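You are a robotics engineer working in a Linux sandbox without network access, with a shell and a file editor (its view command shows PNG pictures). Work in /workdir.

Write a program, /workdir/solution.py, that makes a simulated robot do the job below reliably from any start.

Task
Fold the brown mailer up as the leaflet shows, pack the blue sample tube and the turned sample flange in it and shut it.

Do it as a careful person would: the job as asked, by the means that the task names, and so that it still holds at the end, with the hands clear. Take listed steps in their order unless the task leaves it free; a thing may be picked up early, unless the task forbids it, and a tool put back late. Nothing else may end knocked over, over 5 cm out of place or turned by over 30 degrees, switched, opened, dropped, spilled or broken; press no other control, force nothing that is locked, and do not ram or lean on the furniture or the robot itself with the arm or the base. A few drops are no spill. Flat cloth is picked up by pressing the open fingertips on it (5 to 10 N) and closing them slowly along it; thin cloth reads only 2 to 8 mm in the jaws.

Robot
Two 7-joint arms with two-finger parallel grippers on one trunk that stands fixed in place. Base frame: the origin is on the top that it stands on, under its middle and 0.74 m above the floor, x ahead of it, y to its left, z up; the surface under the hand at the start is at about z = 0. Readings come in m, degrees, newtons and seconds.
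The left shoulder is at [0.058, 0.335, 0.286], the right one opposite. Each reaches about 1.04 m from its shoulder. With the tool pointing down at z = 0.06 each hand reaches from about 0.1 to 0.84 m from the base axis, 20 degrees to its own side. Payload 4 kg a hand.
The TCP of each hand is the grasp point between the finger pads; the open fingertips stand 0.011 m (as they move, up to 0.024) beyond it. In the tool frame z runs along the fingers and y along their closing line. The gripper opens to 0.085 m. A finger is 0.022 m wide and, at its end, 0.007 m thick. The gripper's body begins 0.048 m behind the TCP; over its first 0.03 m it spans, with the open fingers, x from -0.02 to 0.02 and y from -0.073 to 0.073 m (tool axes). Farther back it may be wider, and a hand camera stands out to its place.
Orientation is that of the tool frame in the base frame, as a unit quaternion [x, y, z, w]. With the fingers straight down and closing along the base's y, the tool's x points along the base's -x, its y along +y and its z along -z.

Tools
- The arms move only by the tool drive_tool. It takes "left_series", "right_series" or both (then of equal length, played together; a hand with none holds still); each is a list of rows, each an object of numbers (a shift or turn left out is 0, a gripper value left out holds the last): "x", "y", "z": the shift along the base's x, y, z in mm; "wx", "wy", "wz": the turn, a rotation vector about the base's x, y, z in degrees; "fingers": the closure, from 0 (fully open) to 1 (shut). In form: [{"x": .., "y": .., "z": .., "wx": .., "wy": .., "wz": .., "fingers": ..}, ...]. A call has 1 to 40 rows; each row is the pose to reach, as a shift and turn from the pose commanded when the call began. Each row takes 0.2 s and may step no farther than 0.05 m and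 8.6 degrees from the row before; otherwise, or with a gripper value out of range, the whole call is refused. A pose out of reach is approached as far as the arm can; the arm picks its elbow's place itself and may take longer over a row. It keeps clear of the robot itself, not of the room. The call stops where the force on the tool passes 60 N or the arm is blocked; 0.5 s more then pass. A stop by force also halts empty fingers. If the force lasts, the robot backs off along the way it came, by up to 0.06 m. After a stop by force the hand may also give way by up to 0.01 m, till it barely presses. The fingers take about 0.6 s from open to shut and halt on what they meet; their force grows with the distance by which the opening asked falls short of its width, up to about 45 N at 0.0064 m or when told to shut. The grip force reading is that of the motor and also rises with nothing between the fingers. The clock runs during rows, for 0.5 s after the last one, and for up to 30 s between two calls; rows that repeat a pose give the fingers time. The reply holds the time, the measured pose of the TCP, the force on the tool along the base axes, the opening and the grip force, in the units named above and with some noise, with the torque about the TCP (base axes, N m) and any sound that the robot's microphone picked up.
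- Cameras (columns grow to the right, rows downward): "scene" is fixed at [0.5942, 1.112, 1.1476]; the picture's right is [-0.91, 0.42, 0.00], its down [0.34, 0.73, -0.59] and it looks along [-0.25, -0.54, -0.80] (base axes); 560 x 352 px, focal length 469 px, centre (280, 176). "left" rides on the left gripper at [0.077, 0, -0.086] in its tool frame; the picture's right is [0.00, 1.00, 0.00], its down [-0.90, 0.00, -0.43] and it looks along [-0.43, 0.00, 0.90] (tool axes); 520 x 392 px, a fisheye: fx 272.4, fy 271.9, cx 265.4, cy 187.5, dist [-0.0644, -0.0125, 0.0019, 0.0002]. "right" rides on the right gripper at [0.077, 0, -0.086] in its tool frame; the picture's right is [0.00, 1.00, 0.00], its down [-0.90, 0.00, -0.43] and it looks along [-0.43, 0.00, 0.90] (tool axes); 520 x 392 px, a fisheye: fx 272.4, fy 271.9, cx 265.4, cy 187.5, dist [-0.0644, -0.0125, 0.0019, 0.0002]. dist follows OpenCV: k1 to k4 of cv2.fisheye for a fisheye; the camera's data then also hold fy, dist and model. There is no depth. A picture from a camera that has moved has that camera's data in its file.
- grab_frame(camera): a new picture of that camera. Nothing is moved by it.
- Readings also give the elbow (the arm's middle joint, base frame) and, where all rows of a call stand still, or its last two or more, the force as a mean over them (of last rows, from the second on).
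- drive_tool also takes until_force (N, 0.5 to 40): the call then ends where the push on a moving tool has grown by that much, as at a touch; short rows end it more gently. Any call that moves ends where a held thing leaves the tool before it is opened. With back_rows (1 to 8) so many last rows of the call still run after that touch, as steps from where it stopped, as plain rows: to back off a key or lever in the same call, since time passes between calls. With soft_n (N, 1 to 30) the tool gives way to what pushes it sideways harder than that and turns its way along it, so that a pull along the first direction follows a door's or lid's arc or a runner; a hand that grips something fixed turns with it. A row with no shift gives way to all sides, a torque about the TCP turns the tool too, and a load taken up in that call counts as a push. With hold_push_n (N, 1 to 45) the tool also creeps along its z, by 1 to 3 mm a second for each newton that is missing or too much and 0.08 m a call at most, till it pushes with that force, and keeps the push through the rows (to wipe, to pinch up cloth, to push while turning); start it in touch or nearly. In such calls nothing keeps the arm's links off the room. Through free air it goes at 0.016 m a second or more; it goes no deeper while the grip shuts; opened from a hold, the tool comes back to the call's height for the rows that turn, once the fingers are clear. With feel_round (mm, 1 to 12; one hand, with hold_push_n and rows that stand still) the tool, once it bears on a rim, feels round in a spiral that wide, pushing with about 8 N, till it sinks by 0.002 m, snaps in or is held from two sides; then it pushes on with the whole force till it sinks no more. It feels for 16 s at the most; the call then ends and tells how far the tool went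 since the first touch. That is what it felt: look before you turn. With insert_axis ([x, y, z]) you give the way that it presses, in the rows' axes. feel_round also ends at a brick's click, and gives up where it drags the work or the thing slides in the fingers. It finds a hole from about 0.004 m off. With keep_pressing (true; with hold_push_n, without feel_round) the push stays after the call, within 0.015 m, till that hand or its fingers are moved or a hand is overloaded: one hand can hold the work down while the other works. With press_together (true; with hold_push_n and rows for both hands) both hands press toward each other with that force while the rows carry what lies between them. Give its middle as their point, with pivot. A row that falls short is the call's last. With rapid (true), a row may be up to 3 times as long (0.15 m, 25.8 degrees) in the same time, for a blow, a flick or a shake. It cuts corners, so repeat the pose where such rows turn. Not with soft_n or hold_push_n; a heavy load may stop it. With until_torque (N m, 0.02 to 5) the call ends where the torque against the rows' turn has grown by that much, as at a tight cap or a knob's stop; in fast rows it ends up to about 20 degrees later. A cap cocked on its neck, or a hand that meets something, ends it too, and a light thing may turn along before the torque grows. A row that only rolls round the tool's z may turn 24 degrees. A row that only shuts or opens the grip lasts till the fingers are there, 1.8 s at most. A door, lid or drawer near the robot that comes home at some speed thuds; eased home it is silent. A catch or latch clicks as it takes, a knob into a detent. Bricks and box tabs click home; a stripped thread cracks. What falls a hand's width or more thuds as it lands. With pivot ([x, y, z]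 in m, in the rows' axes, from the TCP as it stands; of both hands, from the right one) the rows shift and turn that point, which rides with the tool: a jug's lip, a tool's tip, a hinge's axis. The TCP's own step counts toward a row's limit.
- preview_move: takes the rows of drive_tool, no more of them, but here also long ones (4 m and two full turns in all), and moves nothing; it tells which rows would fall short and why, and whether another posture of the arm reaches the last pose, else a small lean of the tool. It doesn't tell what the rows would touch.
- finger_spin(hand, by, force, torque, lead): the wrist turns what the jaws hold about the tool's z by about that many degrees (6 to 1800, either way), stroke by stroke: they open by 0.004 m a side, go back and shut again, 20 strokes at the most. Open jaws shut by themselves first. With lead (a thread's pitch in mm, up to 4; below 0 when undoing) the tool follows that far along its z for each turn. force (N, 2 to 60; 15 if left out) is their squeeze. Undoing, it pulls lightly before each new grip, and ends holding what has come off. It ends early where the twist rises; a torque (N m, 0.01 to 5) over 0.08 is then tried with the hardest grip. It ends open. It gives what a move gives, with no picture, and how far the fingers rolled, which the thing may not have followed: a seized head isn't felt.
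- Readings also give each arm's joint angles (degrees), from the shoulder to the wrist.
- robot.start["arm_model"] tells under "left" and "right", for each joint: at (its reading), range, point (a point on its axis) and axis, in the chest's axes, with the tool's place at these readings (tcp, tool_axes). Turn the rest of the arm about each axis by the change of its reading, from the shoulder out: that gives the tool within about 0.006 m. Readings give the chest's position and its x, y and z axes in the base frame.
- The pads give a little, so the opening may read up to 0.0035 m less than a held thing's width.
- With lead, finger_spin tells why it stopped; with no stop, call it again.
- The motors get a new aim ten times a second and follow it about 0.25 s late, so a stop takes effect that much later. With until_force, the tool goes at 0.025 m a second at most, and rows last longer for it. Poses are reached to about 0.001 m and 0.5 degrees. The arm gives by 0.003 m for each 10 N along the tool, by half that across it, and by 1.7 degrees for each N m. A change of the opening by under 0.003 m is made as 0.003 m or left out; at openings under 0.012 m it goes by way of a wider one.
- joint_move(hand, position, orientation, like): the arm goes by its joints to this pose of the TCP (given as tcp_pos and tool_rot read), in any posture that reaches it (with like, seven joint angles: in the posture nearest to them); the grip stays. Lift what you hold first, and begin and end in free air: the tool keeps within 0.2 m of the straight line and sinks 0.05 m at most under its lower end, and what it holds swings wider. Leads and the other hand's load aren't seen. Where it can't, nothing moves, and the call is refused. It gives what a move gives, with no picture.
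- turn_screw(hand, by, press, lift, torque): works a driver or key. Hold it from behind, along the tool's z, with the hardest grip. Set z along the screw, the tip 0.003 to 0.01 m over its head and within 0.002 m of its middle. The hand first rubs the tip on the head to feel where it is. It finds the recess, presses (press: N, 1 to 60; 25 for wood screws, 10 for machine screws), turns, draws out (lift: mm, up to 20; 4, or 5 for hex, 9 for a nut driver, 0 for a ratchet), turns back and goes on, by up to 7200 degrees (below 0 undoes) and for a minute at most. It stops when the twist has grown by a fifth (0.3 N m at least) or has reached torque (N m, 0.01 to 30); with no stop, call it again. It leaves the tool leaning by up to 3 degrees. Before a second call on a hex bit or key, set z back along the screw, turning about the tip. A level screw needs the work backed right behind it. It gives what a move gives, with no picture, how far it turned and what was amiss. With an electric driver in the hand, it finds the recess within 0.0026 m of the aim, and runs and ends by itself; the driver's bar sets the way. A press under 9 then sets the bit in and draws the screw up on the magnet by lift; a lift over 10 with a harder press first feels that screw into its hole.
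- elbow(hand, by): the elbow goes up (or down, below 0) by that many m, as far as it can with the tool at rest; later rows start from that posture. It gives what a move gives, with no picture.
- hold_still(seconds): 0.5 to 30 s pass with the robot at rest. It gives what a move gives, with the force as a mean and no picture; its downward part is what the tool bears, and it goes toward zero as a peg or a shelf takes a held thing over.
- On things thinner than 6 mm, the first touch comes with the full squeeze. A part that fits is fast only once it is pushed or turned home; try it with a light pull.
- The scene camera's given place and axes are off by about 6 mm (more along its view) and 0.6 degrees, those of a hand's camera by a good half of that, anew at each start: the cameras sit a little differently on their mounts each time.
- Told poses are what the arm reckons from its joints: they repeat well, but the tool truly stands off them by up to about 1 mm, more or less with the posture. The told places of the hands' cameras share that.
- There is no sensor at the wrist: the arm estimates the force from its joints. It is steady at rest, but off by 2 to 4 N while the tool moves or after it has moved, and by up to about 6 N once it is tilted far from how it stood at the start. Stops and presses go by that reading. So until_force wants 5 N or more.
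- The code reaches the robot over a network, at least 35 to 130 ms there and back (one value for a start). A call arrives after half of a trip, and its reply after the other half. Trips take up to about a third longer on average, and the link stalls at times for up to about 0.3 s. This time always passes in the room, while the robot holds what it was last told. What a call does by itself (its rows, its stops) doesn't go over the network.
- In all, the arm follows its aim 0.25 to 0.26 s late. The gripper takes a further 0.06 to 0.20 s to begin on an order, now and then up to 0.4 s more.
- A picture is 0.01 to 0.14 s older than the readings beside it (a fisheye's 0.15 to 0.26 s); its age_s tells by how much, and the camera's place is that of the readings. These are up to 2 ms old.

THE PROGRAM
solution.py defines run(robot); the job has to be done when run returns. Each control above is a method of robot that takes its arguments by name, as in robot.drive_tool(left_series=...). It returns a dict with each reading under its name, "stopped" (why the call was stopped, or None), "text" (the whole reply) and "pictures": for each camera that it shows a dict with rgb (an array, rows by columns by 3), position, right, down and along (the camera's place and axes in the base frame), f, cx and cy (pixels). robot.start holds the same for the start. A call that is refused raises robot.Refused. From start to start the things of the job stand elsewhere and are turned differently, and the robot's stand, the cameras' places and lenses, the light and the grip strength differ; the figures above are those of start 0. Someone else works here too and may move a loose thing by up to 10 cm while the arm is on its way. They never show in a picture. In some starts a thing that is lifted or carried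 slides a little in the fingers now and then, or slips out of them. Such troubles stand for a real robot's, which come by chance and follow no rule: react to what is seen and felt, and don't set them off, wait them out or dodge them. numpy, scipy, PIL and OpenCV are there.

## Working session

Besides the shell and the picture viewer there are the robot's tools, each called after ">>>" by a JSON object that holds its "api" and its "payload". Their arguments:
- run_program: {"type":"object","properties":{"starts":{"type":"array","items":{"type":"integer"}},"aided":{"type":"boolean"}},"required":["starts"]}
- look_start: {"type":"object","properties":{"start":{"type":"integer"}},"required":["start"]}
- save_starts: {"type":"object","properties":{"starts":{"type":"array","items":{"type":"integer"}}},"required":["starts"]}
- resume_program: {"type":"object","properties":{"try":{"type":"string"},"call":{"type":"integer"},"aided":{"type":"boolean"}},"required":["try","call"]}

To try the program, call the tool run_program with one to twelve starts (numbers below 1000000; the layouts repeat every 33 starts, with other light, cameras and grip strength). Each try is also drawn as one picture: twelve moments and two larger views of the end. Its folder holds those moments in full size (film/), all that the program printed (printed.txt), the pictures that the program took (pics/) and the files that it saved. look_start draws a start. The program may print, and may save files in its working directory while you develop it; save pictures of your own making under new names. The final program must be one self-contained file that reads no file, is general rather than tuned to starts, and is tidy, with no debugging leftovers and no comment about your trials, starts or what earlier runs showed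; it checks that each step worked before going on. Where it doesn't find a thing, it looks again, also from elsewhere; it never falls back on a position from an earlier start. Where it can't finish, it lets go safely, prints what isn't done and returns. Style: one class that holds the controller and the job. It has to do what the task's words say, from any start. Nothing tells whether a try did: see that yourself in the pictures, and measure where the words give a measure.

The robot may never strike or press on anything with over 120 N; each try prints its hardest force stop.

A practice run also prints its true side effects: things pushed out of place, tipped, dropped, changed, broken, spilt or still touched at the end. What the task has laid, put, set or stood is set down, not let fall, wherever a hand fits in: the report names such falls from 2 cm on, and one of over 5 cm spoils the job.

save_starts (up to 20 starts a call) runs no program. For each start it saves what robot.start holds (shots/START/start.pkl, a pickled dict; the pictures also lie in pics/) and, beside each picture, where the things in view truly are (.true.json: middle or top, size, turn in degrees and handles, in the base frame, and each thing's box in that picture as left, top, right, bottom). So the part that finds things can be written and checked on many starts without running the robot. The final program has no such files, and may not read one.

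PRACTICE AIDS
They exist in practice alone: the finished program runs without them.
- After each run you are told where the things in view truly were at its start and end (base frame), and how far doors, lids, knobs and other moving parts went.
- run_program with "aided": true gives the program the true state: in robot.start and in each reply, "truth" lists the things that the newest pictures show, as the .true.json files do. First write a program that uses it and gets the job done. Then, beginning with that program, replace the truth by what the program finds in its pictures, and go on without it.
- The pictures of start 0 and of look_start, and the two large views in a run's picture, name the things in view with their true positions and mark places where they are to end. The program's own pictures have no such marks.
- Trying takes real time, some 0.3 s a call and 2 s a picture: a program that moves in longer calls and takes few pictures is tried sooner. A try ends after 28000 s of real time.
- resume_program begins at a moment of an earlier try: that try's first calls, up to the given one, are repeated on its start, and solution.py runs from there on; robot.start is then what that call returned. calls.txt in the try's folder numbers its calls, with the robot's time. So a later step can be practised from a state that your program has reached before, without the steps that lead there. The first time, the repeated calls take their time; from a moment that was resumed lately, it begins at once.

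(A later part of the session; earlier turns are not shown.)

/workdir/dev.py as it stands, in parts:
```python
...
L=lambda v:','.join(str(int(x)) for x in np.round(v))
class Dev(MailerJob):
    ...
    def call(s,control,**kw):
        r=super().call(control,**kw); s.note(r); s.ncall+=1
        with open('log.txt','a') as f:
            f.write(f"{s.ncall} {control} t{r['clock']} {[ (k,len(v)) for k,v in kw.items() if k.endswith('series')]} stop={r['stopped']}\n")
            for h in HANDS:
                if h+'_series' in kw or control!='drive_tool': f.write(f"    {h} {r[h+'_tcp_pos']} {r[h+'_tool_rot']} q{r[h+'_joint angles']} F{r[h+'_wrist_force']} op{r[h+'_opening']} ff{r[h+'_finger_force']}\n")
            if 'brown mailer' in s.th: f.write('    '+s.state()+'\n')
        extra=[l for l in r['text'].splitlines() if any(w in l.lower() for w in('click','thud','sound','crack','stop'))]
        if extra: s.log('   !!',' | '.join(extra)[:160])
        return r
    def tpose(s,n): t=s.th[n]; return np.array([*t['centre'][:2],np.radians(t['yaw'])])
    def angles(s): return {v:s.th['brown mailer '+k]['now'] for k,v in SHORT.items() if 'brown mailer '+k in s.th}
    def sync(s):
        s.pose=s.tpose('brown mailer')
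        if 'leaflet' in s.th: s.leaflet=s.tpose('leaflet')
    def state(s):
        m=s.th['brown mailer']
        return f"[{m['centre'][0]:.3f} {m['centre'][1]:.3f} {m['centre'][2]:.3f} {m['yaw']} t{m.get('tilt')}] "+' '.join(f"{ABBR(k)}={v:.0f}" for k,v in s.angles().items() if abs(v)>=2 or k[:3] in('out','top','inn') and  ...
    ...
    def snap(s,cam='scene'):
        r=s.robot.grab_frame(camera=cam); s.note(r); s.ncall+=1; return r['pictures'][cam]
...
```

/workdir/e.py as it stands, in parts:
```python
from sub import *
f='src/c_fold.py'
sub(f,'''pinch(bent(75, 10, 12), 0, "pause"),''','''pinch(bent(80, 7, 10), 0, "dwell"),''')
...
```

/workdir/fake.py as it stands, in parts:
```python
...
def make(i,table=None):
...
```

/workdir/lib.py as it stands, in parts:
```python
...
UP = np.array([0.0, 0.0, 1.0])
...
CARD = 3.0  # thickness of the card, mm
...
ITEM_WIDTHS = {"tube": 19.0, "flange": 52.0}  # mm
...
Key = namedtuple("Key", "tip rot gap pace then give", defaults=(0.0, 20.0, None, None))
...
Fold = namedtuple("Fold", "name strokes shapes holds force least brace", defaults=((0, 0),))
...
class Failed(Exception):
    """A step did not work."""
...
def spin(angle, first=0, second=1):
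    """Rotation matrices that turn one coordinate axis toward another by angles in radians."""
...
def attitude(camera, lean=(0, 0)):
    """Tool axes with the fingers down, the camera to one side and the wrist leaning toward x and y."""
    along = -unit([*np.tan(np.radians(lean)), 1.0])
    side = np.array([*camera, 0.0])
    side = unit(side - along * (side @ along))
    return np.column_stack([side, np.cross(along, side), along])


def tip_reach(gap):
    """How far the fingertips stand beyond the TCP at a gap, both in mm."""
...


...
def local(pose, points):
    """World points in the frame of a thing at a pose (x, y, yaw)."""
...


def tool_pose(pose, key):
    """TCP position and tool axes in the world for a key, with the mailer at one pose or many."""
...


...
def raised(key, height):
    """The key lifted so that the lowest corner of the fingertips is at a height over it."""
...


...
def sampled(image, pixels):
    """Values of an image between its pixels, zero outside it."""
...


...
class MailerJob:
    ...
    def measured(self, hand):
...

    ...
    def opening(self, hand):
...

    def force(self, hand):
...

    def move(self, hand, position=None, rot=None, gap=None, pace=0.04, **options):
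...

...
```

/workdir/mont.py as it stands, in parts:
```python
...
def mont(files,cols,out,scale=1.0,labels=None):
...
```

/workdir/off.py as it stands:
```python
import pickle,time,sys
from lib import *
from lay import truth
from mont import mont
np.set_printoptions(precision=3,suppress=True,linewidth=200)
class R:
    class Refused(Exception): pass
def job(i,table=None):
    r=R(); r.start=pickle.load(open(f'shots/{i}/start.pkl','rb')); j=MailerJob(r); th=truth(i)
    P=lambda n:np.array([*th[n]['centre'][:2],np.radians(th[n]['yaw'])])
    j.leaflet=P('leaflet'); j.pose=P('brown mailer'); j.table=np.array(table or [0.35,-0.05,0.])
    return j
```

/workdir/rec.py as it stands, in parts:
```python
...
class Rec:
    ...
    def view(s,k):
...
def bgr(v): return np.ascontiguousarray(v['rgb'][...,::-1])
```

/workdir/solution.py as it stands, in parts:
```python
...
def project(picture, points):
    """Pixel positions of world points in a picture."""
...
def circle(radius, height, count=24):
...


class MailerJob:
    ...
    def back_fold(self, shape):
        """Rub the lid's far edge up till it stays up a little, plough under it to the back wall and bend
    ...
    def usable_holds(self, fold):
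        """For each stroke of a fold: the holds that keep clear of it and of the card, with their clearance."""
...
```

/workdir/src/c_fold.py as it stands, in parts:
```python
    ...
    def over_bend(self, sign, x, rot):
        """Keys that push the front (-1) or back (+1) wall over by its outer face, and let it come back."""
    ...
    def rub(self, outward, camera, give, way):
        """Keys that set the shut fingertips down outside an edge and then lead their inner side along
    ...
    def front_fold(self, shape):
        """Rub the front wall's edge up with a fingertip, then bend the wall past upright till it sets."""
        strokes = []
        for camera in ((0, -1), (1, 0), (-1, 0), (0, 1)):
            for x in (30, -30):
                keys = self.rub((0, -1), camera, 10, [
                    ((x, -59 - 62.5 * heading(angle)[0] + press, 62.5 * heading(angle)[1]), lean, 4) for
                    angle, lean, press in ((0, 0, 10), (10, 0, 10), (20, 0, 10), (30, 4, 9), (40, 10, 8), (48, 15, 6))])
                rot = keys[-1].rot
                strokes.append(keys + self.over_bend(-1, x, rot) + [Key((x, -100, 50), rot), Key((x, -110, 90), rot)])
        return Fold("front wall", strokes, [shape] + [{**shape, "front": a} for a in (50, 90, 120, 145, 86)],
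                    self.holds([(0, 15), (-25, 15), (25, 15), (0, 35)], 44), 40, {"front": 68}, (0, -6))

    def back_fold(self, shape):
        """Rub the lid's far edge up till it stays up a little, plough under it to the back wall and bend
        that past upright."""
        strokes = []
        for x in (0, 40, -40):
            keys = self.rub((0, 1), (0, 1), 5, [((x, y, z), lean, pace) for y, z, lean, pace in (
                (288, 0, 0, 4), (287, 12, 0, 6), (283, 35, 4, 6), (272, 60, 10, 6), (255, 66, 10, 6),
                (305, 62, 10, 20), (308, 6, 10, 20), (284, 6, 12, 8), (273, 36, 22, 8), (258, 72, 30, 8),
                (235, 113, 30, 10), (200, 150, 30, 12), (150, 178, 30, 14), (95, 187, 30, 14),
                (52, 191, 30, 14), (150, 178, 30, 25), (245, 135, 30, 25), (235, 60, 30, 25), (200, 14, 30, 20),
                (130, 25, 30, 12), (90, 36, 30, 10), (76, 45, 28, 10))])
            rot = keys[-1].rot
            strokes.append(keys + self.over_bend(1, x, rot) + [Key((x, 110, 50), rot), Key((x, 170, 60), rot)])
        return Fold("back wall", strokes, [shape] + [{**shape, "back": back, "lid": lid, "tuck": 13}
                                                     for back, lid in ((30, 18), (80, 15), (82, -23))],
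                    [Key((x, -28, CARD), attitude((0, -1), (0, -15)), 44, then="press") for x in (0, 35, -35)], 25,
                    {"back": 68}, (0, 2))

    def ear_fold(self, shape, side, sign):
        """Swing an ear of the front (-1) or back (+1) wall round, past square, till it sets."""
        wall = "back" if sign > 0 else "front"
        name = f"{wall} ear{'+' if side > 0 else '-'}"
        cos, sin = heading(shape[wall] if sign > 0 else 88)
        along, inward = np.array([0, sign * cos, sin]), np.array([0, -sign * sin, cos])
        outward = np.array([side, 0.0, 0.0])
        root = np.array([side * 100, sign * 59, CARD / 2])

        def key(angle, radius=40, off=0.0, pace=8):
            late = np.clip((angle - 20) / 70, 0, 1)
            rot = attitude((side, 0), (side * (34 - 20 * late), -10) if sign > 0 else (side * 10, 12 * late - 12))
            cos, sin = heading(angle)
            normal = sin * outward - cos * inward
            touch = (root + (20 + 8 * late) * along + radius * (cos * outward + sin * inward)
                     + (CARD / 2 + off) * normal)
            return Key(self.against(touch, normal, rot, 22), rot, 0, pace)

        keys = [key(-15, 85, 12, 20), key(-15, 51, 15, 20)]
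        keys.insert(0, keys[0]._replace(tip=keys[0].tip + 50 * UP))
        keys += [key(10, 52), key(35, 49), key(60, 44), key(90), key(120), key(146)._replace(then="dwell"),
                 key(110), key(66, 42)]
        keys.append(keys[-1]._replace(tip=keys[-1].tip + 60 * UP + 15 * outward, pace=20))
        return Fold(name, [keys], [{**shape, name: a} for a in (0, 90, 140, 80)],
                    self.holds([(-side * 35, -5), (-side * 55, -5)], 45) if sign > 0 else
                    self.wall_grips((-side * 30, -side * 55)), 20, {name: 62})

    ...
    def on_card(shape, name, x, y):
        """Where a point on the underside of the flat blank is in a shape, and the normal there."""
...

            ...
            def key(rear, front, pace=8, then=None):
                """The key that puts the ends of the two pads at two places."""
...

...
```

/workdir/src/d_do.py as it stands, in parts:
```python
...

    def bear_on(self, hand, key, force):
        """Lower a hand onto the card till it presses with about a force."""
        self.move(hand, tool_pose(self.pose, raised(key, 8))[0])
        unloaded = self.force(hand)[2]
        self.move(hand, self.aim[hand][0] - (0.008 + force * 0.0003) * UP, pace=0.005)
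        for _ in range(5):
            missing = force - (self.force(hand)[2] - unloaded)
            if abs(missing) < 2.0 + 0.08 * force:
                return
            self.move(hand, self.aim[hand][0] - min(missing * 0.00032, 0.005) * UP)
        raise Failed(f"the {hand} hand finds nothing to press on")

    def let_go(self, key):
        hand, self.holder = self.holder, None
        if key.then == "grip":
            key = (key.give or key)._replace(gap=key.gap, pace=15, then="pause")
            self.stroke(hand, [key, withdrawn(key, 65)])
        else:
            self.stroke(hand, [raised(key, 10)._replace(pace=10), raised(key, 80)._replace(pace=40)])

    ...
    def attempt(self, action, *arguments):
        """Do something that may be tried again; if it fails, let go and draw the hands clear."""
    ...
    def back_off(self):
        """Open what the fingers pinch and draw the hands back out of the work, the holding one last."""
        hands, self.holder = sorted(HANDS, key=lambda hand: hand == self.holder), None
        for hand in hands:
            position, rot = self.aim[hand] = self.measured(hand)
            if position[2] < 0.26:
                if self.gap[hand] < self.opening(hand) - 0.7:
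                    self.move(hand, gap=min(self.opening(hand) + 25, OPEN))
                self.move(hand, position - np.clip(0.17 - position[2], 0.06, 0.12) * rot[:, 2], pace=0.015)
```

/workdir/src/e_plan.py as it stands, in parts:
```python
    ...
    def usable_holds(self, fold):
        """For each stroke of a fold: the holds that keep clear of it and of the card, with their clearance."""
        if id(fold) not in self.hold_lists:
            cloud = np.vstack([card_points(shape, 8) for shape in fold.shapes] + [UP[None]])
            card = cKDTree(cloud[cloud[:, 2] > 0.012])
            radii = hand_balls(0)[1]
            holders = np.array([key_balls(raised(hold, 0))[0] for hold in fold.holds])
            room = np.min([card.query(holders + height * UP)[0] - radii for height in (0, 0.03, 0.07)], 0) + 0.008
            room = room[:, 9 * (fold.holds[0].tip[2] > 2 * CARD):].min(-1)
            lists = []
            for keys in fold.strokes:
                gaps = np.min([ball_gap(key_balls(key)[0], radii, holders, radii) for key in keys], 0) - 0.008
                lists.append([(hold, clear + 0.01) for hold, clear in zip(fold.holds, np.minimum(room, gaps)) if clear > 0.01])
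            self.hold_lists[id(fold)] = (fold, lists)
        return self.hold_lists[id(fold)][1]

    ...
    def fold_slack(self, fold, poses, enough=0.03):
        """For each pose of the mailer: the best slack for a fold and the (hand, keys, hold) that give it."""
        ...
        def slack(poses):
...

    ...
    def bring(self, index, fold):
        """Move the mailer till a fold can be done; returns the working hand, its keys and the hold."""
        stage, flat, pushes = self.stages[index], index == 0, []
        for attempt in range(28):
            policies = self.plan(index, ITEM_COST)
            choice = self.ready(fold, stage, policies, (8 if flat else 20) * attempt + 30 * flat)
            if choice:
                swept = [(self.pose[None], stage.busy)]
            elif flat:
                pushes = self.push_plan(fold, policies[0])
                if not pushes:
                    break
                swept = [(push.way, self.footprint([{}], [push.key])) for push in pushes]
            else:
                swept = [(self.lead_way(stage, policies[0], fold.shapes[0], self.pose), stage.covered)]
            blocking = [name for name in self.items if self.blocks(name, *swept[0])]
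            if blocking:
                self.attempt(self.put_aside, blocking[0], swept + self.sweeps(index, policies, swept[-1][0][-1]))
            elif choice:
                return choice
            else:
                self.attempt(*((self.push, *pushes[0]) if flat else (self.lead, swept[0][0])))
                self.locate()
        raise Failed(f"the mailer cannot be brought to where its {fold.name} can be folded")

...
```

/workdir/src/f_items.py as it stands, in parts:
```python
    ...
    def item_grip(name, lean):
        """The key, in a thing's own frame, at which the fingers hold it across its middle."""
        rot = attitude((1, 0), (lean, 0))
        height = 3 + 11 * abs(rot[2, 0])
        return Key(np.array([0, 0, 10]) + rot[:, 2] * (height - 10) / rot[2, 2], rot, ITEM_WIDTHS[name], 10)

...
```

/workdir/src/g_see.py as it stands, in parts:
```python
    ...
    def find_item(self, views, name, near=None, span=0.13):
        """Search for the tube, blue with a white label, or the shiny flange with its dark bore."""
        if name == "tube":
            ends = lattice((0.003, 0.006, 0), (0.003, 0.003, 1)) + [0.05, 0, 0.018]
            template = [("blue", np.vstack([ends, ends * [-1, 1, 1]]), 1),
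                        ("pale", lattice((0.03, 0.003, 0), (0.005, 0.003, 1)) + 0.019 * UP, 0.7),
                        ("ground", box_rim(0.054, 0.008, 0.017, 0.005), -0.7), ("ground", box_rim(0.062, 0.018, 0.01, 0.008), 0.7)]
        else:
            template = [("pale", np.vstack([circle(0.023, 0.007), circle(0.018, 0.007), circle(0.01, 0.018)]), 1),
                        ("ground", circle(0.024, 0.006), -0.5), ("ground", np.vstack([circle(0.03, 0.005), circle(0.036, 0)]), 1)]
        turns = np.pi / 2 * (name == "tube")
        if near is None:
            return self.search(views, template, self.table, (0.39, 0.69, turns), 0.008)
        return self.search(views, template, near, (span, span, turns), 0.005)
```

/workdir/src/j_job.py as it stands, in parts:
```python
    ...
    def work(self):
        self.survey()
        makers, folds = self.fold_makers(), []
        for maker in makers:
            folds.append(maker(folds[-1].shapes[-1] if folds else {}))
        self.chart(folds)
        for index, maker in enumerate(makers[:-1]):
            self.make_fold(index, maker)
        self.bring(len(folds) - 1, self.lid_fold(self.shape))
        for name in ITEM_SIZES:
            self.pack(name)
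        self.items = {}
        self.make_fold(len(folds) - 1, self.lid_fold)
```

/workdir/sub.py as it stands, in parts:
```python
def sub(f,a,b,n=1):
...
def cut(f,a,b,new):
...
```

```bash
cd /workdir && grep -A3 -E "^(8[6-9]|9[0-5]) " runs/051_start0/log.txt | grep -v "^--" | cut -c1-190 | grep -v "^    \[" ; echo; grep -A3 -E "^(5[0-7]) " runs/051_start13/log.txt | grep -v "^--" | grep -v "^    \[" | cut -c1-190; echo;  grep -A4 -E "^(12[0-9]|13[0-5]) " runs/051_start2/log.txt | grep -v "^--" | cut -c1-190
```

```text
86 drive_tool t171.5 [('right_series', 5)] stop=None
    right [0.2763, 0.4298, 0.0981] [0.721, -0.649, -0.181, -0.161] q[75.9, 61.1, 17.9, 52.4, -38.7, 47.3, -132.9] F[-0.1, -1.0, 1.4] op0.0441 ff0.0
88 drive_tool t172.7 [('right_series', 2)] stop=None
    right [0.2768, 0.4298, 0.0363] [0.72, -0.649, -0.182, -0.162] q[75.1, 65.6, 15.4, 54.2, -40.5, 41.1, -129.4] F[-1.5, 0.2, 1.7] op0.0441 ff0.1
89 drive_tool t174.0 [('right_series', 4)] stop=None
    right [0.277, 0.4315, 0.0267] [0.72, -0.648, -0.184, -0.165] q[75.6, 66.6, 16.6, 54.3, -43.2, 40.4, -127.5] F[-3.0, -5.1, 13.8] op0.0447 ff2.9
90 drive_tool t174.8 [('right_series', 1)] stop=None
    right [0.2772, 0.4316, 0.0265] [0.72, -0.648, -0.185, -0.165] q[75.4, 66.5, 16.4, 54.5, -43.3, 40.1, -127.1] F[-3.7, -7.5, 19.3] op0.0452 ff5.0
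91 drive_tool t175.5 [('right_series', 1)] stop=None
    right [0.2779, 0.433, 0.0265] [0.72, -0.648, -0.187, -0.166] q[75.3, 66.7, 16.3, 54.1, -43.3, 40.2, -127.1] F[-2.2, -8.4, 23.0] op0.0455 ff5.2
92 drive_tool t176.2 [('right_series', 1)] stop=None
    right [0.2779, 0.434, 0.0261] [0.719, -0.647, -0.189, -0.167] q[75.1, 66.7, 16.0, 54.3, -43.5, 39.8, -126.7] F[-2.6, -8.5, 27.5] op0.0461 ff6.5
93 drive_tool t177.6 [('right_series', 1)] stop=None
    right [0.2779, 0.4341, 0.0261] [0.72, -0.647, -0.188, -0.167] q[75.1, 66.8, 16.1, 54.0, -43.4, 40.0, -126.8] F[-4.0, -12.8, 33.7] op0.0452 ff8.4
94 drive_tool t178.3 [('right_series', 1)] stop=None
    right [0.278, 0.4342, 0.0261] [0.721, -0.646, -0.189, -0.167] q[75.0, 66.8, 15.9, 54.0, -43.5, 40.0, -126.6] F[-4.9, -13.6, 35.5] op0.0455 ff8.8
95 drive_tool t180.5 [('right_series', 1)] stop=None
    right [0.2783, 0.434, 0.0272] [0.721, -0.646, -0.189, -0.167] q[75.0, 66.7, 15.9, 54.1, -43.3, 40.0, -126.7] F[-2.0, -1.0, 1.5] op0.0713 ff0.0
96 drive_tool t182.6 [('right_series', 8)] stop=None

50 elbow t135.1 [] stop=None
    left [0.0115, -0.1057, 0.0996] [0.825, -0.374, -0.386, -0.175] q[73.6, 62.8, -14.2, 64.3, -14.5, 95.9, -32.1] F[1.5, -0.4, 0.5] op0.0743 ff0.0
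    right [0.3177, -0.221, 0.3899] [0.999, -0.051, -0.001, 0.002] q[40.3, -5.2, 15.6, 96.1, 1.5, 89.1, -30.6] F[-1.6, 0.6, -0.9] op0.0851 ff0.1
52 drive_tool t136.5 [('left_series', 3)] stop=None
    left [0.0116, -0.1058, 0.0649] [0.824, -0.376, -0.386, -0.174] q[73.7, 66.2, -14.0, 64.1, -13.8, 93.2, -30.8] F[1.1, -0.6, 0.5] op0.0743 ff0.1
53 elbow t137.8 [] stop=None
    left [0.0119, -0.1059, 0.0652] [0.825, -0.376, -0.385, -0.174] q[80.4, 64.9, 1.2, 64.6, -24.2, 95.8, -22.8] F[1.6, -0.5, 0.4] op0.0743 ff0.1
    right [0.3177, -0.221, 0.3899] [0.999, -0.051, -0.001, 0.002] q[40.3, -5.2, 15.6, 96.1, 1.5, 89.1, -30.6] F[-1.4, 0.5, -0.9] op0.0851 ff0.1
54 drive_tool t140.6 [('left_series', 7)] stop=None
    left [0.0151, -0.1084, 0.0245] [0.824, -0.376, -0.387, -0.175] q[80.1, 69.4, 0.9, 62.7, -23.9, 93.6, -21.7] F[1.2, -0.8, 0.2] op0.0563 ff0.0
55 drive_tool t141.6 [('left_series', 1)] stop=None
    left [0.0148, -0.1079, 0.0248] [0.824, -0.376, -0.386, -0.175] q[80.1, 69.3, 0.9, 63.0, -23.9, 93.5, -21.7] F[0.6, -0.3, 0.8] op0.0497 ff24.3
56 drive_tool t142.7 [('left_series', 2)] stop=stopped in row 2 (left hand): the held thing left the tool; the commanded pose is now the measured one
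    left [0.0145, -0.1081, 0.0372] [0.824, -0.375, -0.387, -0.175] q[80.1, 68.1, 0.8, 63.2, -23.8, 94.4, -22.1] F[1.7, -0.8, -0.2] op0.0432 ff0.0
57 drive_tool t145.2 [('left_series', 8)] stop=None
    left [0.0756, -0.1778, 0.1137] [0.824, -0.376, -0.386, -0.174] q[73.3, 75.1, -11.4, 31.1, -14.6, 117.6, -33.3] F[0.2, 0.4, -0.5] op0.0432 ff0.2
58 drive_tool t149.5 [('left_series', 16)] stop=None

120 elbow t246.9 [] stop=None
    left [0.4037, -0.2929, 0.097] [0.859, 0.496, -0.113, 0.065] q[62.6, 62.7, 22.9, 44.7, -36.0, 71.9, -101.9] F[-1.3, -0.6, 1.6] op0.0445 ff0.0
    right [0.2333, -0.5, 0.2826] [-0.227, 0.931, 0.148, 0.245] q[-42.2, 3.3, 40.1, 118.9, -28.2, 81.6, -60.1] F[0.9, -0.4, 0.6] op0.0853 ff0.0
    [0.387 -0.322 0.002 150.0 t0] f=86 fe-=-13 fe+=-13
122 drive_tool t248.0 [('left_series', 2)] stop=None
    left [0.4042, -0.2927, 0.0353] [0.859, 0.496, -0.113, 0.065] q[62.4, 66.7, 21.4, 47.3, -37.0, 65.7, -99.4] F[-1.3, -0.2, 0.4] op0.0445 ff0.0
    [0.387 -0.322 0.002 150.0 t0] f=86 fe-=-13 fe+=-13
123 drive_tool t249.4 [('left_series', 4)] stop=None
    left [0.4049, -0.2935, 0.0263] [0.859, 0.495, -0.113, 0.066] q[62.3, 67.4, 21.2, 47.6, -37.1, 64.6, -99.0] F[-2.3, 1.8, 9.2] op0.0449 ff1.2
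    [0.387 -0.323 0.002 150.0 t0] f=86 fe-=-13 fe+=-13
124 drive_tool t250.8 [('left_series', 1)] stop=None
    left [0.4056, -0.295, 0.0266] [0.859, 0.495, -0.112, 0.068] q[62.3, 67.4, 21.1, 47.5, -37.1, 64.4, -99.0] F[-1.6, 3.8, 12.9] op0.0449 ff1.7
    [0.387 -0.323 0.002 150.0 t0] f=86 fe-=-13 fe+=-13
125 drive_tool t251.6 [('left_series', 1)] stop=None
    left [0.406, -0.2952, 0.0261] [0.859, 0.494, -0.113, 0.067] q[62.2, 67.6, 21.1, 47.1, -37.1, 64.7, -99.0] F[-1.4, 5.2, 16.6] op0.0452 ff3.8
    [0.387 -0.323 0.002 150.0 t0] f=86 fe-=-13 fe+=-13
126 drive_tool t252.3 [('left_series', 1)] stop=None
    left [0.4059, -0.2952, 0.0261] [0.859, 0.494, -0.114, 0.067] q[62.1, 67.6, 21.0, 47.2, -37.1, 64.6, -98.9] F[-1.9, 5.4, 20.1] op0.0456 ff4.3
    [0.387 -0.323 0.002 150.0 t0] f=86 fe-=-13 fe+=-13
127 drive_tool t253.1 [('left_series', 1)] stop=None
    left [0.4061, -0.2953, 0.026] [0.859, 0.494, -0.114, 0.067] q[62.1, 67.7, 21.0, 47.0, -37.1, 64.7, -99.0] F[-2.4, 6.3, 22.8] op0.0456 ff5.3
    [0.387 -0.323 0.002 150.0 t0] f=86 fe-=-13 fe+=-13
128 drive_tool t253.8 [('left_series', 1)] stop=None
    left [0.4063, -0.2956, 0.026] [0.859, 0.494, -0.113, 0.065] q[62.1, 67.9, 21.1, 46.4, -36.9, 65.2, -99.3] F[-1.7, 8.4, 23.6] op0.0459 ff6.3
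    [0.387 -0.323 0.002 150.0 t0] f=86 fe-=-13 fe+=-13
129 drive_tool t256.1 [('right_series', 7)] stop=None
    right [0.2621, -0.6179, 0.0548] [-0.502, 0.865, 0.0, -0.001] q[-35.5, 32.4, 26.6, 124.2, -29.0, 29.5, -35.7] F[0.9, 0.4, 0.2] op0.0 ff31.5
    [0.387 -0.323 0.002 150.0 t0] f=86 fe-=-13 fe+=-13
130 elbow t257.4 [] stop=None
    left [0.4062, -0.2956, 0.0259] [0.859, 0.494, -0.113, 0.065] q[62.1, 68.0, 21.1, 46.3, -37.0, 65.3, -99.4] F[-1.5, 8.0, 23.6] op0.0459 ff6.3
    right [0.2623, -0.6179, 0.054] [-0.502, 0.865, 0.0, -0.001] q[-45.3, 31.1, 13.1, 123.9, -15.0, 26.5, -49.8] F[0.7, 0.3, 0.0] op0.0 ff31.5
    [0.387 -0.323 0.002 150.0 t0] f=86 fe-=-13 fe+=-13
131 drive_tool t258.8 [('right_series', 4)] stop=None
    right [0.2621, -0.6184, 0.0238] [-0.501, 0.866, 0.0, 0.0] q[-47.4, 35.6, 10.5, 124.8, -17.2, 21.0, -47.7] F[1.0, 1.4, 4.6] op0.0 ff31.6
    [0.387 -0.324 0.002 150.0 t0] f=86 fe-=-13 fe+=-13
132 drive_tool t260.6 [('right_series', 6)] stop=None
    right [0.2702, -0.6065, 0.0243] [-0.499, 0.866, -0.005, -0.005] q[-43.9, 35.1, 11.5, 126.1, -17.7, 19.6, -50.1] F[-5.3, -9.6, 1.7] op0.0 ff28.9
    [0.388 -0.323 0.002 150.0 t0] f=86 fe-=-13 fe+=-13
133 drive_tool t269.1 [('right_series', 40)] stop=None
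    right [0.2963, -0.5582, 0.1362] [-0.484, 0.836, 0.127, 0.225] q[-68.7, 29.1, -2.9, 113.6, -26.7, 58.7, -35.7] F[-0.1, -2.1, 0.5] op0.0 ff31.1
    [0.389 -0.323 0.002 151.0 t0] f=86 b=20 lid=16 tuck=24 fe-=-13 fe+=-13
134 drive_tool t276.7 [('right_series', 40)] stop=stopped in row 35 (left hand): the force on the tool passed its limit at 60 N (the readings are from after the stop); the commanded pose is 
    right [0.3128, -0.5316, 0.0301] [-0.483, 0.834, 0.132, 0.232] q[-68.3, 43.1, -7.0, 119.5, -34.0, 40.2, -26.9] F[0.1, -1.8, 0.5] op0.0 ff31.2
    [0.397 -0.310 0.002 151.0 t0] f=85 b=19 lid=5 tuck=40 fe-=-13 fe+=-13
135 drive_tool t278.8 [('right_series', 8)] stop=None
    right [0.2812, -0.5851, 0.1342] [-0.482, 0.836, 0.129, 0.23] q[-71.0, 31.3, -0.9, 110.0, -25.9, 61.9, -32.9] F[0.6, -1.1, -1.1] op0.0 ff31.4
    [0.397 -0.309 0.002 151.0 t0] f=85 b=22 lid=4 tuck=29 fe-=-13 fe+=-13
136 drive_tool t281.0 [('left_series', 8)] stop=None
    left [0.4221, -0.2688, 0.1425] [0.858, 0.497, -0.113, 0.066] q[59.9, 58.7, 21.9, 44.6, -33.9, 75.8, -101.3] F[-1.2, 0.1, -0.5] op0.0432 ff0.1
```

```bash
cd /workdir && ls runs/051_start2 | grep -v view | tr '\n' ' '; ls runs/051_start2/film; sed -n 128,136p runs/051_start2/calls.txt | cut -c1-250; sed -n 36,100p runs/051_start2/steps.txt | grep -v "stops so far: 1, the hardest at 60 N$" | cut -c1-200
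```

```text
calls.txt film film.png log.txt pics printed.txt solution.py steps.txt 00_0s.png
01_23s.png
02_53s.png
03_104s.png
04_133s.png
05_158s.png
06_182s.png
07_216s.png
08_256s.png
09_307s.png
10_361s.png
11_403s.png
128 253.8 s drive_tool
129 256.1 s drive_tool
130 257.4 s elbow
131 258.8 s drive_tool
132 260.6 s drive_tool
133 269.1 s drive_tool
134 276.7 s drive_tool
135 278.8 s drive_tool
136 281.0 s drive_tool
161 t320   at -3,-2,-1 f=74
161 t320 BACK WALL right [ 0.39  -0.322  2.601] slack 0.020 k -40,319,30 hold 0,-28,3 0,-97,-26 0,26,-97
181 t347 TROUBLE the right hand does not find the edge of the card None
183 t351    !! stops so far: 1, the hardest at 60 N | stopped in row 3 (left hand): the held thing left the tool; the commanded pose is now the measured one
191 t361   at -1,28,3 f=80 b=31 lid=4
191 t361 BACK WALL right [ 0.389 -0.325  2.653] slack 0.020 k -40,319,30 hold 0,-28,3 0,-97,-26 0,26,-97
211 t387 TROUBLE the right hand does not find the edge of the card None
222 t403   at -1,28,0 
222 t403 FAILED the back wall does not stay folded [0.389 -0.327 0.002 152.0 t0] f=80 b=31 lid=4 tuck=29 fe-=-13 fe+=-13
```

View /workdir/runs/051_start2/film.png

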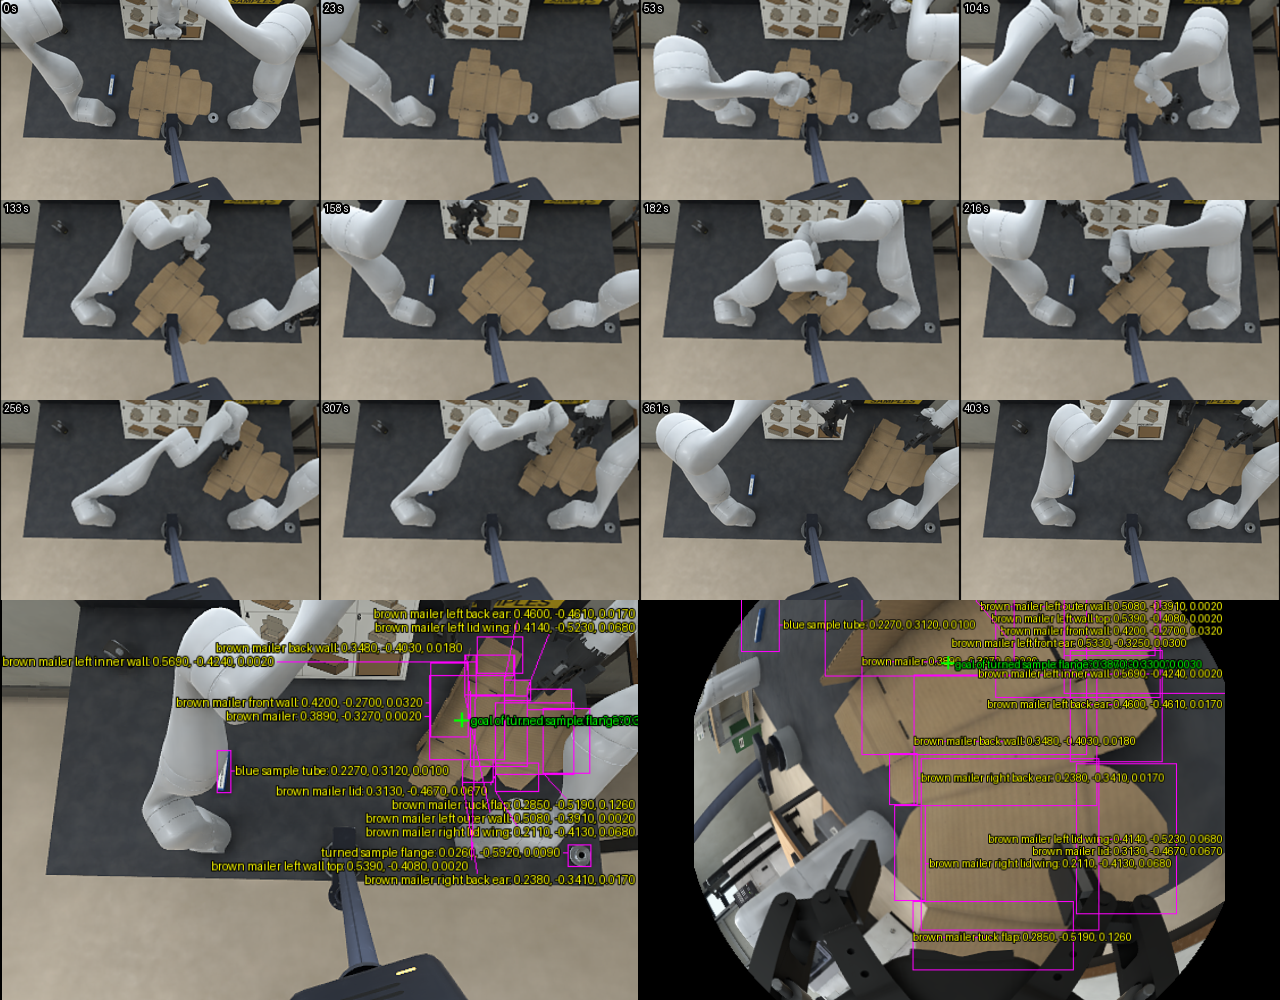

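```bash
cd /workdir && export OMP_NUM_THREADS=1 && grep -l keep_pressing runs/*/solution.py | head -3; cat > p7.py <<'E'
from rec import *
ims=[]
for f in sorted(glob.glob('runs/051_start*')):
    r=Rec(f)
    for k,rec in enumerate(r.recs):
        th=rec['truth']
        if 'turned sample flange' not in th or rec['tag']!='refind flange': continue
        c=np.array(th['turned sample flange']['centre']); p=rec['picture']
        d=np.linalg.norm(c-p['position'])
        v=r.view(k); px=project(v,c); w=int(272*0.042/d)
        if w<px[0]<520-w and w<px[1]<392-w:
                x,y=px.astype(int); s=300/(2*w); im=cv2.resize(bgr(v)[y-w:y+w,x-w:x+w],(300,300),interpolation=cv2.INTER_CUBIC)
                for rad,h in ((0.026,0.007),(0.013,0.018)):
                    for q in project(v,circle(rad,h)+c*[1,1,0]): cv2.circle(im,tuple(((q-[x-w,y-w]+0.5)*s).astype(int)),1,(0,0,255),-1)
                ims.append((d,im))
mont([i for _,i in sorted(ims,key=lambda t:t[0])[:10]],5,'v/a.png')
E
python p7.py; python - <<'E'
from fake import *
j=make(20)
for f in (80,86,88,90,93):
    fold=j.back_fold({**j.shape,'front':f,'front ear+':-23,'front ear-':-23})
    print(f,[[round(c,4) for _,c in l] for l in j.usable_holds(fold)])
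E
```

```text
80 [[np.float64(0.026), np.float64(0.0262), np.float64(0.0262)], [np.float64(0.026), np.float64(0.0262), np.float64(0.0262)], [np.float64(0.026), np.float64(0.0262), np.float64(0.0262)]]
86 [[np.float64(0.0212), np.float64(0.021), np.float64(0.021)], [np.float64(0.0212), np.float64(0.021), np.float64(0.021)], [np.float64(0.0212), np.float64(0.021), np.float64(0.021)]]
88 [[], [], []]
90 [[], [], []]
93 [[], [], []]
```

View /workdir/v/a.png

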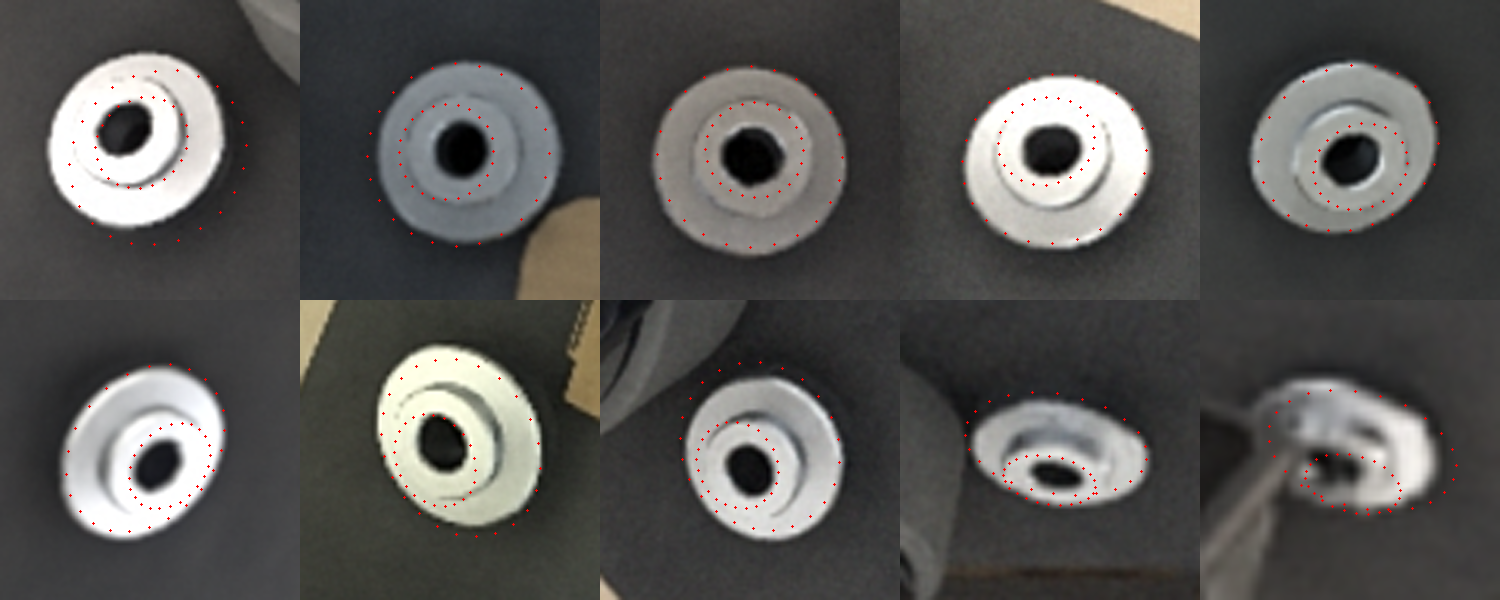

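```bash
cd /workdir && export OMP_NUM_THREADS=1 && cat > p8.py <<'E'
from rec import *
for f in sorted(glob.glob('runs/051_start*')):
    r=Rec(f)
    for k,rec in enumerate(r.recs):
        th=rec['truth']
        if 'turned sample flange' not in th or rec['tag']!='refind flange': continue
        c=np.array(th['turned sample flange']['centre']); p=rec['picture']; d=np.linalg.norm(c-p['position'])
        v=r.view(k); g=np.mgrid[-45:45:0.25,-45:45:0.25].transpose(1,2,0)/1000
        P=np.dstack([g+c[:2],np.full(g.shape[:2],0.018)]); im=sampled(v['rgb'].mean(-1),project(v,P))
        hi=np.percentile(im[120:240,120:240],60); m=im>(hi+np.median(im[:10]))/2
        lab,n=ndimage.label(ndimage.binary_fill_holes(m)); disc=lab==lab[180,180]
        hole,n=ndimage.label(disc&~m)
        if not n or not lab[180,180]: continue
        hole=hole==np.bincount(hole.ravel())[1:].argmax()+1
        cd,ch=g[disc].mean(0),g[hole].mean(0); s=(c-v['position']); t=s[:2]/-s[2]
        print('tan %.2f'%np.linalg.norm(t),'drop %.1f'%(((ch-cd)@t)/(t@t)*1000),'R %.1f'%np.sqrt(disc.sum()/16/np.pi),'bore %.1f'%np.sqrt(hole.sum()/16/np.pi))
E
python p8.py
```

```text
tan 0.55 drop 5.8 R 24.9 bore 7.9
tan 0.51 drop 6.7 R 24.8 bore 8.1
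tan 0.76 drop 6.1 R 23.8 bore 7.8
tan 1.36 drop -4.6 R 22.3 bore 1.2
tan 1.63 drop 5.8 R 23.9 bore 7.3
tan 0.45 drop 5.2 R 24.4 bore 8.1
tan 0.26 drop 5.0 R 24.3 bore 7.7
tan 0.78 drop 6.1 R 24.7 bore 8.2
tan 0.17 drop 5.2 R 25.3 bore 8.3
tan 0.89 drop 6.0 R 24.6 bore 7.9
```

```bash
cd /workdir && export OMP_NUM_THREADS=1 && python - <<'E'
from sub import *
cut('src/d_do.py','    def bear_on(','    def let_go(','''    def bear_on(self, hand, key, force):
        """Lower a hand onto the card till it presses with about a force."""
        touch = tool_pose(self.pose, raised(key, 0))[0]
        self.move(hand, touch + 0.008 * UP)
        unloaded, depth = self.force(hand)[2], force * 0.0003
        for _ in range(7):
            self.move(hand, touch - depth * UP, pace=0.005)
            pressed = self.force(hand)[2] - unloaded
            if abs(force - pressed) < 2.0 + 0.08 * force:
                return
            if self.measured(hand)[0][2] < touch[2] - 0.008:
                break
            depth += np.clip(depth * (force / max(pressed, 1.0) - 1), -0.012, 0.012)
        raise Failed(f"the {hand} hand finds nothing to press on")

''')
sub('src/d_do.py','if self.gap[hand] < self.opening(hand) - 0.7:','if self.opening(hand) - self.gap[hand] > (4 if self.gap[hand] else 0.7):')
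sub('src/f_items.py','''        height = 3 + 11 * abs(rot[2, 0])
        return Key(np.array([0, 0, 10]) + rot[:, 2] * (height - 10) / rot[2, 2], rot, ITEM_WIDTHS[name], 10)''',
'''        return Key(np.array([-0.18 * lean, 0, 2 + 11 * abs(rot[2, 0])]), rot, ITEM_WIDTHS[name], 10)''')
sub('src/g_see.py','''circle(0.023, 0.007), circle(0.018, 0.007), circle(0.01, 0.018)]), 1),
                        ("ground", circle(0.024, 0.006), -0.5), ("ground", np.vstack([circle(0.03, 0.005), circle(0.036, 0)]), 1)]''',
'''circle(0.0235, 0.012), circle(0.019, 0.012), circle(0.011, 0.018)]), 1),
                        ("pale", circle(0.006, 0.018), -0.3), ("pale", circle(0.028, 0.012), -0.5),
                        ("ground", circle(0.024, 0.012), -0.5), ("ground", np.vstack([circle(0.03, 0.012), circle(0.036, 0.012)]), 0.7)]''')
sub('src/e_plan.py','if clear > 0.01])','if clear > 0.002])')
cut('src/c_fold.py','    def back_fold(','    def ear_fold(','''    def back_fold(self, shape):
        """Rub the lid's far edge up till it stays up a little, plough under it to the back wall and bend
        that past upright."""
        strokes = []
        for x in (0, 40, -40):
            keys = self.rub((0, 1), (0, 1), 5, [((x, y, z), lean, pace) for y, z, lean, pace in (
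                (288, 0, 0, 4), (287, 12, 0, 6), (283, 35, 4, 6), (272, 60, 10, 6), (255, 66, 10, 6),
                (305, 62, 10, 20), (308, 6, 10, 20), (284, 6, 12, 8), (273, 36, 22, 8), (256, 70, 30, 8),
                (224, 102, 33, 10), (182, 122, 34, 10), (138, 122, 34, 10), (105, 100, 32, 10), (82, 66, 30, 10),
                (72, 46, 28, 10))])
            rot = keys[-1].rot
            keys = keys[7:] if self.on_card(shape, "tuck", 0, 292)[0][2] > 25 else keys
            strokes.append(keys + self.over_bend(1, x, rot) + [Key((x, 110, 50), rot), Key((x, 170, 60), rot)])
        return Fold("back wall", strokes, [shape] + [{**shape, "back": back, "lid": lid, "tuck": 13}
                                                     for back, lid in ((30, 18), (80, 15), (82, -23))],
                    [Key((x, -25, CARD), attitude((0, -1), (0, -15)), 44, then="press") for x in (0, 35, -35)], 25,
                    {"back": 68}, (0, 2))

''')
sub('src/c_fold.py','''[shape] + [{**shape, "front": a} for a in (50, 90, 120, 145, 86)],
''','''[shape] + [{**shape, "front": a} for a in (50, 90, 120, 145)]
                    + [{**shape, "front": 88, "front ear+": -20, "front ear-": -20}],
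''')
sub('src/c_fold.py','''        keys = [key(-15, 85, 12, 20), key(-15, 51, 15, 20)]''','''        start = min(shape[name], 0) - 10
        keys = [key(start, 85, 12, 20), key(start, 51, 15, 20)]''')
sub('src/c_fold.py','''for a in (0, 90, 140, 80)],''','''for a in (shape[name], 90, 140, 80)],''')
sub('src/j_job.py','if folds else {}))','if folds else self.shape))')
sub('src/e_plan.py','''        stage, flat, pushes = self.stages[index], index == 0, []
''','''        stage, flat, pushes = self.stages[index], index == 0, []
        if not flat:
            live = stage.slack > 0
            stage.slack[live] = np.maximum(self.fold_slack(fold, self.grid[live])[0], 1e-6)
''')
# dev logging
sub('dev.py',"""for w in('click','thud','sound','crack','stop'))]""","""for w in('click','thud','sound','crack','stopped'))]""")
sub('dev.py',"""                if h+'_series' in kw or control!='drive_tool': f.write(f"    {h} {r[h+'_tcp_pos']} {r[h+'_tool_rot']} q{r[h+'_joint angles']} F{r[h+'_wrist_force']} op{r[h+'_opening']} ff{r[h+'_finger_force']}\\n")""",
"""                if (h+'_series' in kw or h==s.holder) and 'brown mailer' in s.th:
                    P=s.tpose('brown mailer'); p,R=s.measured(h); B=spin(P[2])
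                    f.write(f"    {h[0]} tip {L(local(P,p+R[:,2]*tip_reach(max(0,s.opening(h)))/1000)*1000)} z{L(R[:,2]@B*100)} F{L(s.force(h)@B)} op{s.opening(h):.1f} ff{r[h+'_finger_force']:.0f} q{L(r[h+'_joint angles'])}\\n")""")
E
cat > xr.py <<'E'
import os,resource,traceback
def resume(robot,i,trace=True):
    j=Dev(robot); j.setup(i); j.trace=trace; return j
def one(j,fold):
    (slack,),(choice,)=j.fold_slack(fold,j.pose[None]); print(fold.name,'slack %.3f'%slack)
    j.attempt(j.perform,fold,*choice); j.snap(); j.sync(); j.shape.update(j.angles()); print(j.state())
E
cat > x.py <<'E'
def run(robot):
    j=resume(robot,2); one(j,j.back_fold(j.shape))
E
python build.py dev.py xr.py x.py; sed -n 114,119p runs/051_start2/calls.txt
```

```text
114 236.3 s drive_tool
115 237.8 s elbow
116 241.2 s drive_tool
117 241.2 s grab_frame
118 241.3 s grab_frame
119 245.9 s drive_tool
```

>>> {"api": "resume_program", "payload": {"try": "051_start2", "call": 118, "aided": true}}

```text
start 2: the program ran to its end; ended at 288 s after 36 calls; force stops 1, the hardest at 60 N; side effects: mailer flap is still touched; picture: runs/052_start2/film.png
truly, at the start (base frame, m): brown mailer middle [0.199, 0.087, 0.002], turned 173.0 degrees; blue sample tube middle [0.227, 0.312, 0.01], turned 176.0 degrees; brown mailer inside top [0.198, 0.083, 0.003], turned 173.0 degrees; turned sample flange middle [0.067, -0.211, 0.009], turned -105.0 degrees; brown mailer left wall top middle [0.368, 0.068, 0.002], turned to 0.0 degrees (shut 90.0, open 0.0); brown mailer left inner wall middle [0.402, 0.064, 0.002], turned to 0.0 degrees (shut 90.0, open 0.0); brown mailer left outer wall middle [0.333, 0.072, 0.002], turned to -0.0 degrees (shut 90.0, open 0.0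); leaflet middle [0.585, 0.046, 0.133], turned -90.0 degrees; brown mailer left back ear middle [0.314, -0.016, 0.002], turned to 0.0 degrees (shut 90.0, open 0.0); brown mailer left front ear middle [0.334, 0.162, 0.002], turned to -0.0 degrees (shut 90.0, open 0.0); brown mailer left lid wing middle [0.293, -0.105, 0.002], turned to 0.0 degrees (shut 90.0, open 0.0); tape measure middle [0.54, 0.61, 0.033], turned -120.0 degrees; brown mailer back wall middle [0.188, -0.003, 0.002], turned to -0.0 degrees (shut 90.0, open 0.0); brown mailer front wall middle [0.209, 0.177, 0.002], turned to 0.0 degrees (shut 90.0, open 0.0); brown mailer lid middle [0.178, -0.091, 0.002], turned to -0.0 degrees (shut 90.0, open 0.0); brown mailer tuck flap middle [0.168, -0.176, 0.002], turned to -0.0 degrees (shut 90.0, open 0.0)
truly, at the end (base frame, m): brown mailer middle [0.398, -0.304, 0.002], turned 155.0 degrees; brown mailer inside top [0.397, -0.308, 0.003], turned 155.0 degrees; turned sample flange middle [0.026, -0.592, 0.009], turned -160.0 degrees; brown mailer tuck flap middle [0.347, -0.412, 0.149], turned to -24.6 degrees (shut 90.0, open 0.0); brown mailer lid middle [0.349, -0.409, 0.065], turned to 89.8 degrees (shut 90.0, open 0.0); brown mailer front wall middle [0.424, -0.249, 0.033], turned to 85.6 degrees (shut 90.0, open 0.0); brown mailer left lid wing middle [0.453, -0.458, 0.066], turned to -1.0 degrees (shut 90.0, open 0.0); brown mailer back wall middle [0.36, -0.386, 0.005], turned to 6.0 degrees (shut 90.0, open 0.0); brown mailer left front ear middle [0.54, -0.297, 0.031], turned to -12.6 degrees (shut 90.0, open 0.0); brown mailer right lid wing middle [0.244, -0.36, 0.066], turned to -1.0 degrees (shut 90.0, open 0.0); brown mailer right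 front ear middle [0.313, -0.19, 0.031], turned to -12.7 degrees (shut 90.0, open 0.0); brown mailer left back ear middle [0.474, -0.438, 0.005], turned to 0.3 degrees (shut 90.0, open 0.0); brown mailer left outer wall middle [0.52, -0.362, 0.002], turned to 0.4 degrees (shut 90.0, open 0.0); brown mailer right outer wall middle [0.276, -0.247, 0.002], turned to 0.4 degrees (shut 90.0, open 0.0); brown mailer left wall top middle [0.552, -0.377, 0.002], turned to -0.2 degrees (shut 90.0, open 0.0); brown mailer right back ear middle [0.246, -0.331, 0.005], turned to 0.2 degrees (shut 90.0, open 0.0)
truly, parts that move: brown mailer left wall top turns from 90 (shut) to 0 (open) degrees: 0 at the start, -0.2 to 0 on the way, -0.2 at the end; brown mailer left inner wall turns from 90 (shut) to 0 (open) degrees: 0 at the start, 0 to 0.1 on the way, 0.1 at the end; brown mailer left outer wall turns from 90 (shut) to 0 (open) degrees: -0 at the start, -0 to 0.8 on the way, 0.4 at the end; brown mailer left back ear turns from 90 (shut) to 0 (open) degrees: 0 at the start, 0 to 0.3 on the way, 0.3 at the end; brown mailer left front ear turns from 90 (shut) to 0 (open) degrees: -0 at the start, -27.9 to 0.2 on the way, -12.6 at the end; brown mailer left lid wing turns from 90 (shut) to 0 (open) degrees: 0 at the start, -8.2 to 0.3 on the way, -1 at the end; brown mailer back wall turns from 90 (shut) to 0 (open) degrees: -0 at the start, -0 to 17.6 on the way, 6 at the end; brown mailer front wall turns from 90 (shut) to 0 (open) degrees: 0 at the start, 0 to 147.1 on the way, 85.6 at the end
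back wall slack 0.024
12 k1[-40,319,-2] -40,319,0 op0 F 0,-1,5 H25 [0.387 -0.323 0.002 150.0 t0] f=86 fe-=-13 fe+=-13 o-=0 t-=-0 i-=0 o+=0 t+=0 i+=0
13 k2[-40,299,-1] -41,305,0 op0 F 1,10,0 H25 
14 k3[-40,298,11] -41,304,13 op0 F 0,10,2 H25 lid=2
15 k4[-40,294,34] -42,301,36 op0 F -1,13,3 H25 [0.388 b=4 lid=7
16 k5[-40,283,58] -43,292,61 op0 F -2,15,4 H25 151.0 b=3 lid=14 tuck=10
17 k6[-40,266,64] -40,266,64 op0 F -1,1,1 H25 -0.322 tuck=13
18 k7[-40,316,60] -40,316,60 op0 F -2,1,0 H25 -0.323
19 k8[-40,319,4] -40,319,4 op0 F -1,0,0 H25 
20 k9[-40,295,3] -41,299,5 op0 F 2,6,2 H25 tuck=16
21 k10[-40,283,31] -41,285,33 op0 F -1,4,0 H25 lid=8 tuck=25
22 k11[-40,266,64] -40,266,65 op0 F -1,1,0 H25 b=10 lid=12 tuck=22
23 k12[-40,233,95] -40,234,97 op0 F -1,2,1 H25 b=18 lid=17
24 k13[-40,191,115] -40,192,116 op0 F -2,3,0 H25 [0.389 b=17 lid=41 tuck=14
25 k14[-40,147,115] -40,147,117 op0 F 0,3,2 H25 b=8 lid=74
26 k15[-40,114,94] -40,115,95 op0 F -1,1,2 H25 b=9 lid=91
27 k16[-40,92,60] -40,91,61 op0 F -1,2,1 H25 b=7 lid=118
28 k17[-40,82,40] -40,84,44 op0 F 0,5,8 H25 lid=135
29 k18[-40,70,44] -41,75,46 op0 F 0,10,4 H24 b=7 lid=136 tuck=-19 w-=-2 w+=-2
30 k19[-40,50,40] -43,60,45 op0 F 1,18,15 H22 [0.391 -0.320 152.0 b=14 lid=139 tuck=-48 o-=1 o+=1 w-=-8 w+=-8
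31 k20[-40,36,31] -43,59,45 op0 F 0,3,5 H2 [0.397 -0.307 154.0 b=3 lid=137 tuck=-30 o+=0 w-=-6 w+=-6
[0.398 -0.304 0.002 155.0 t0] f=86 b=6 lid=90 tuck=-25 fe-=-13 fe+=-13 o-=0 t-=-0 i-=0 o+=0 t+=0 i+=0
```

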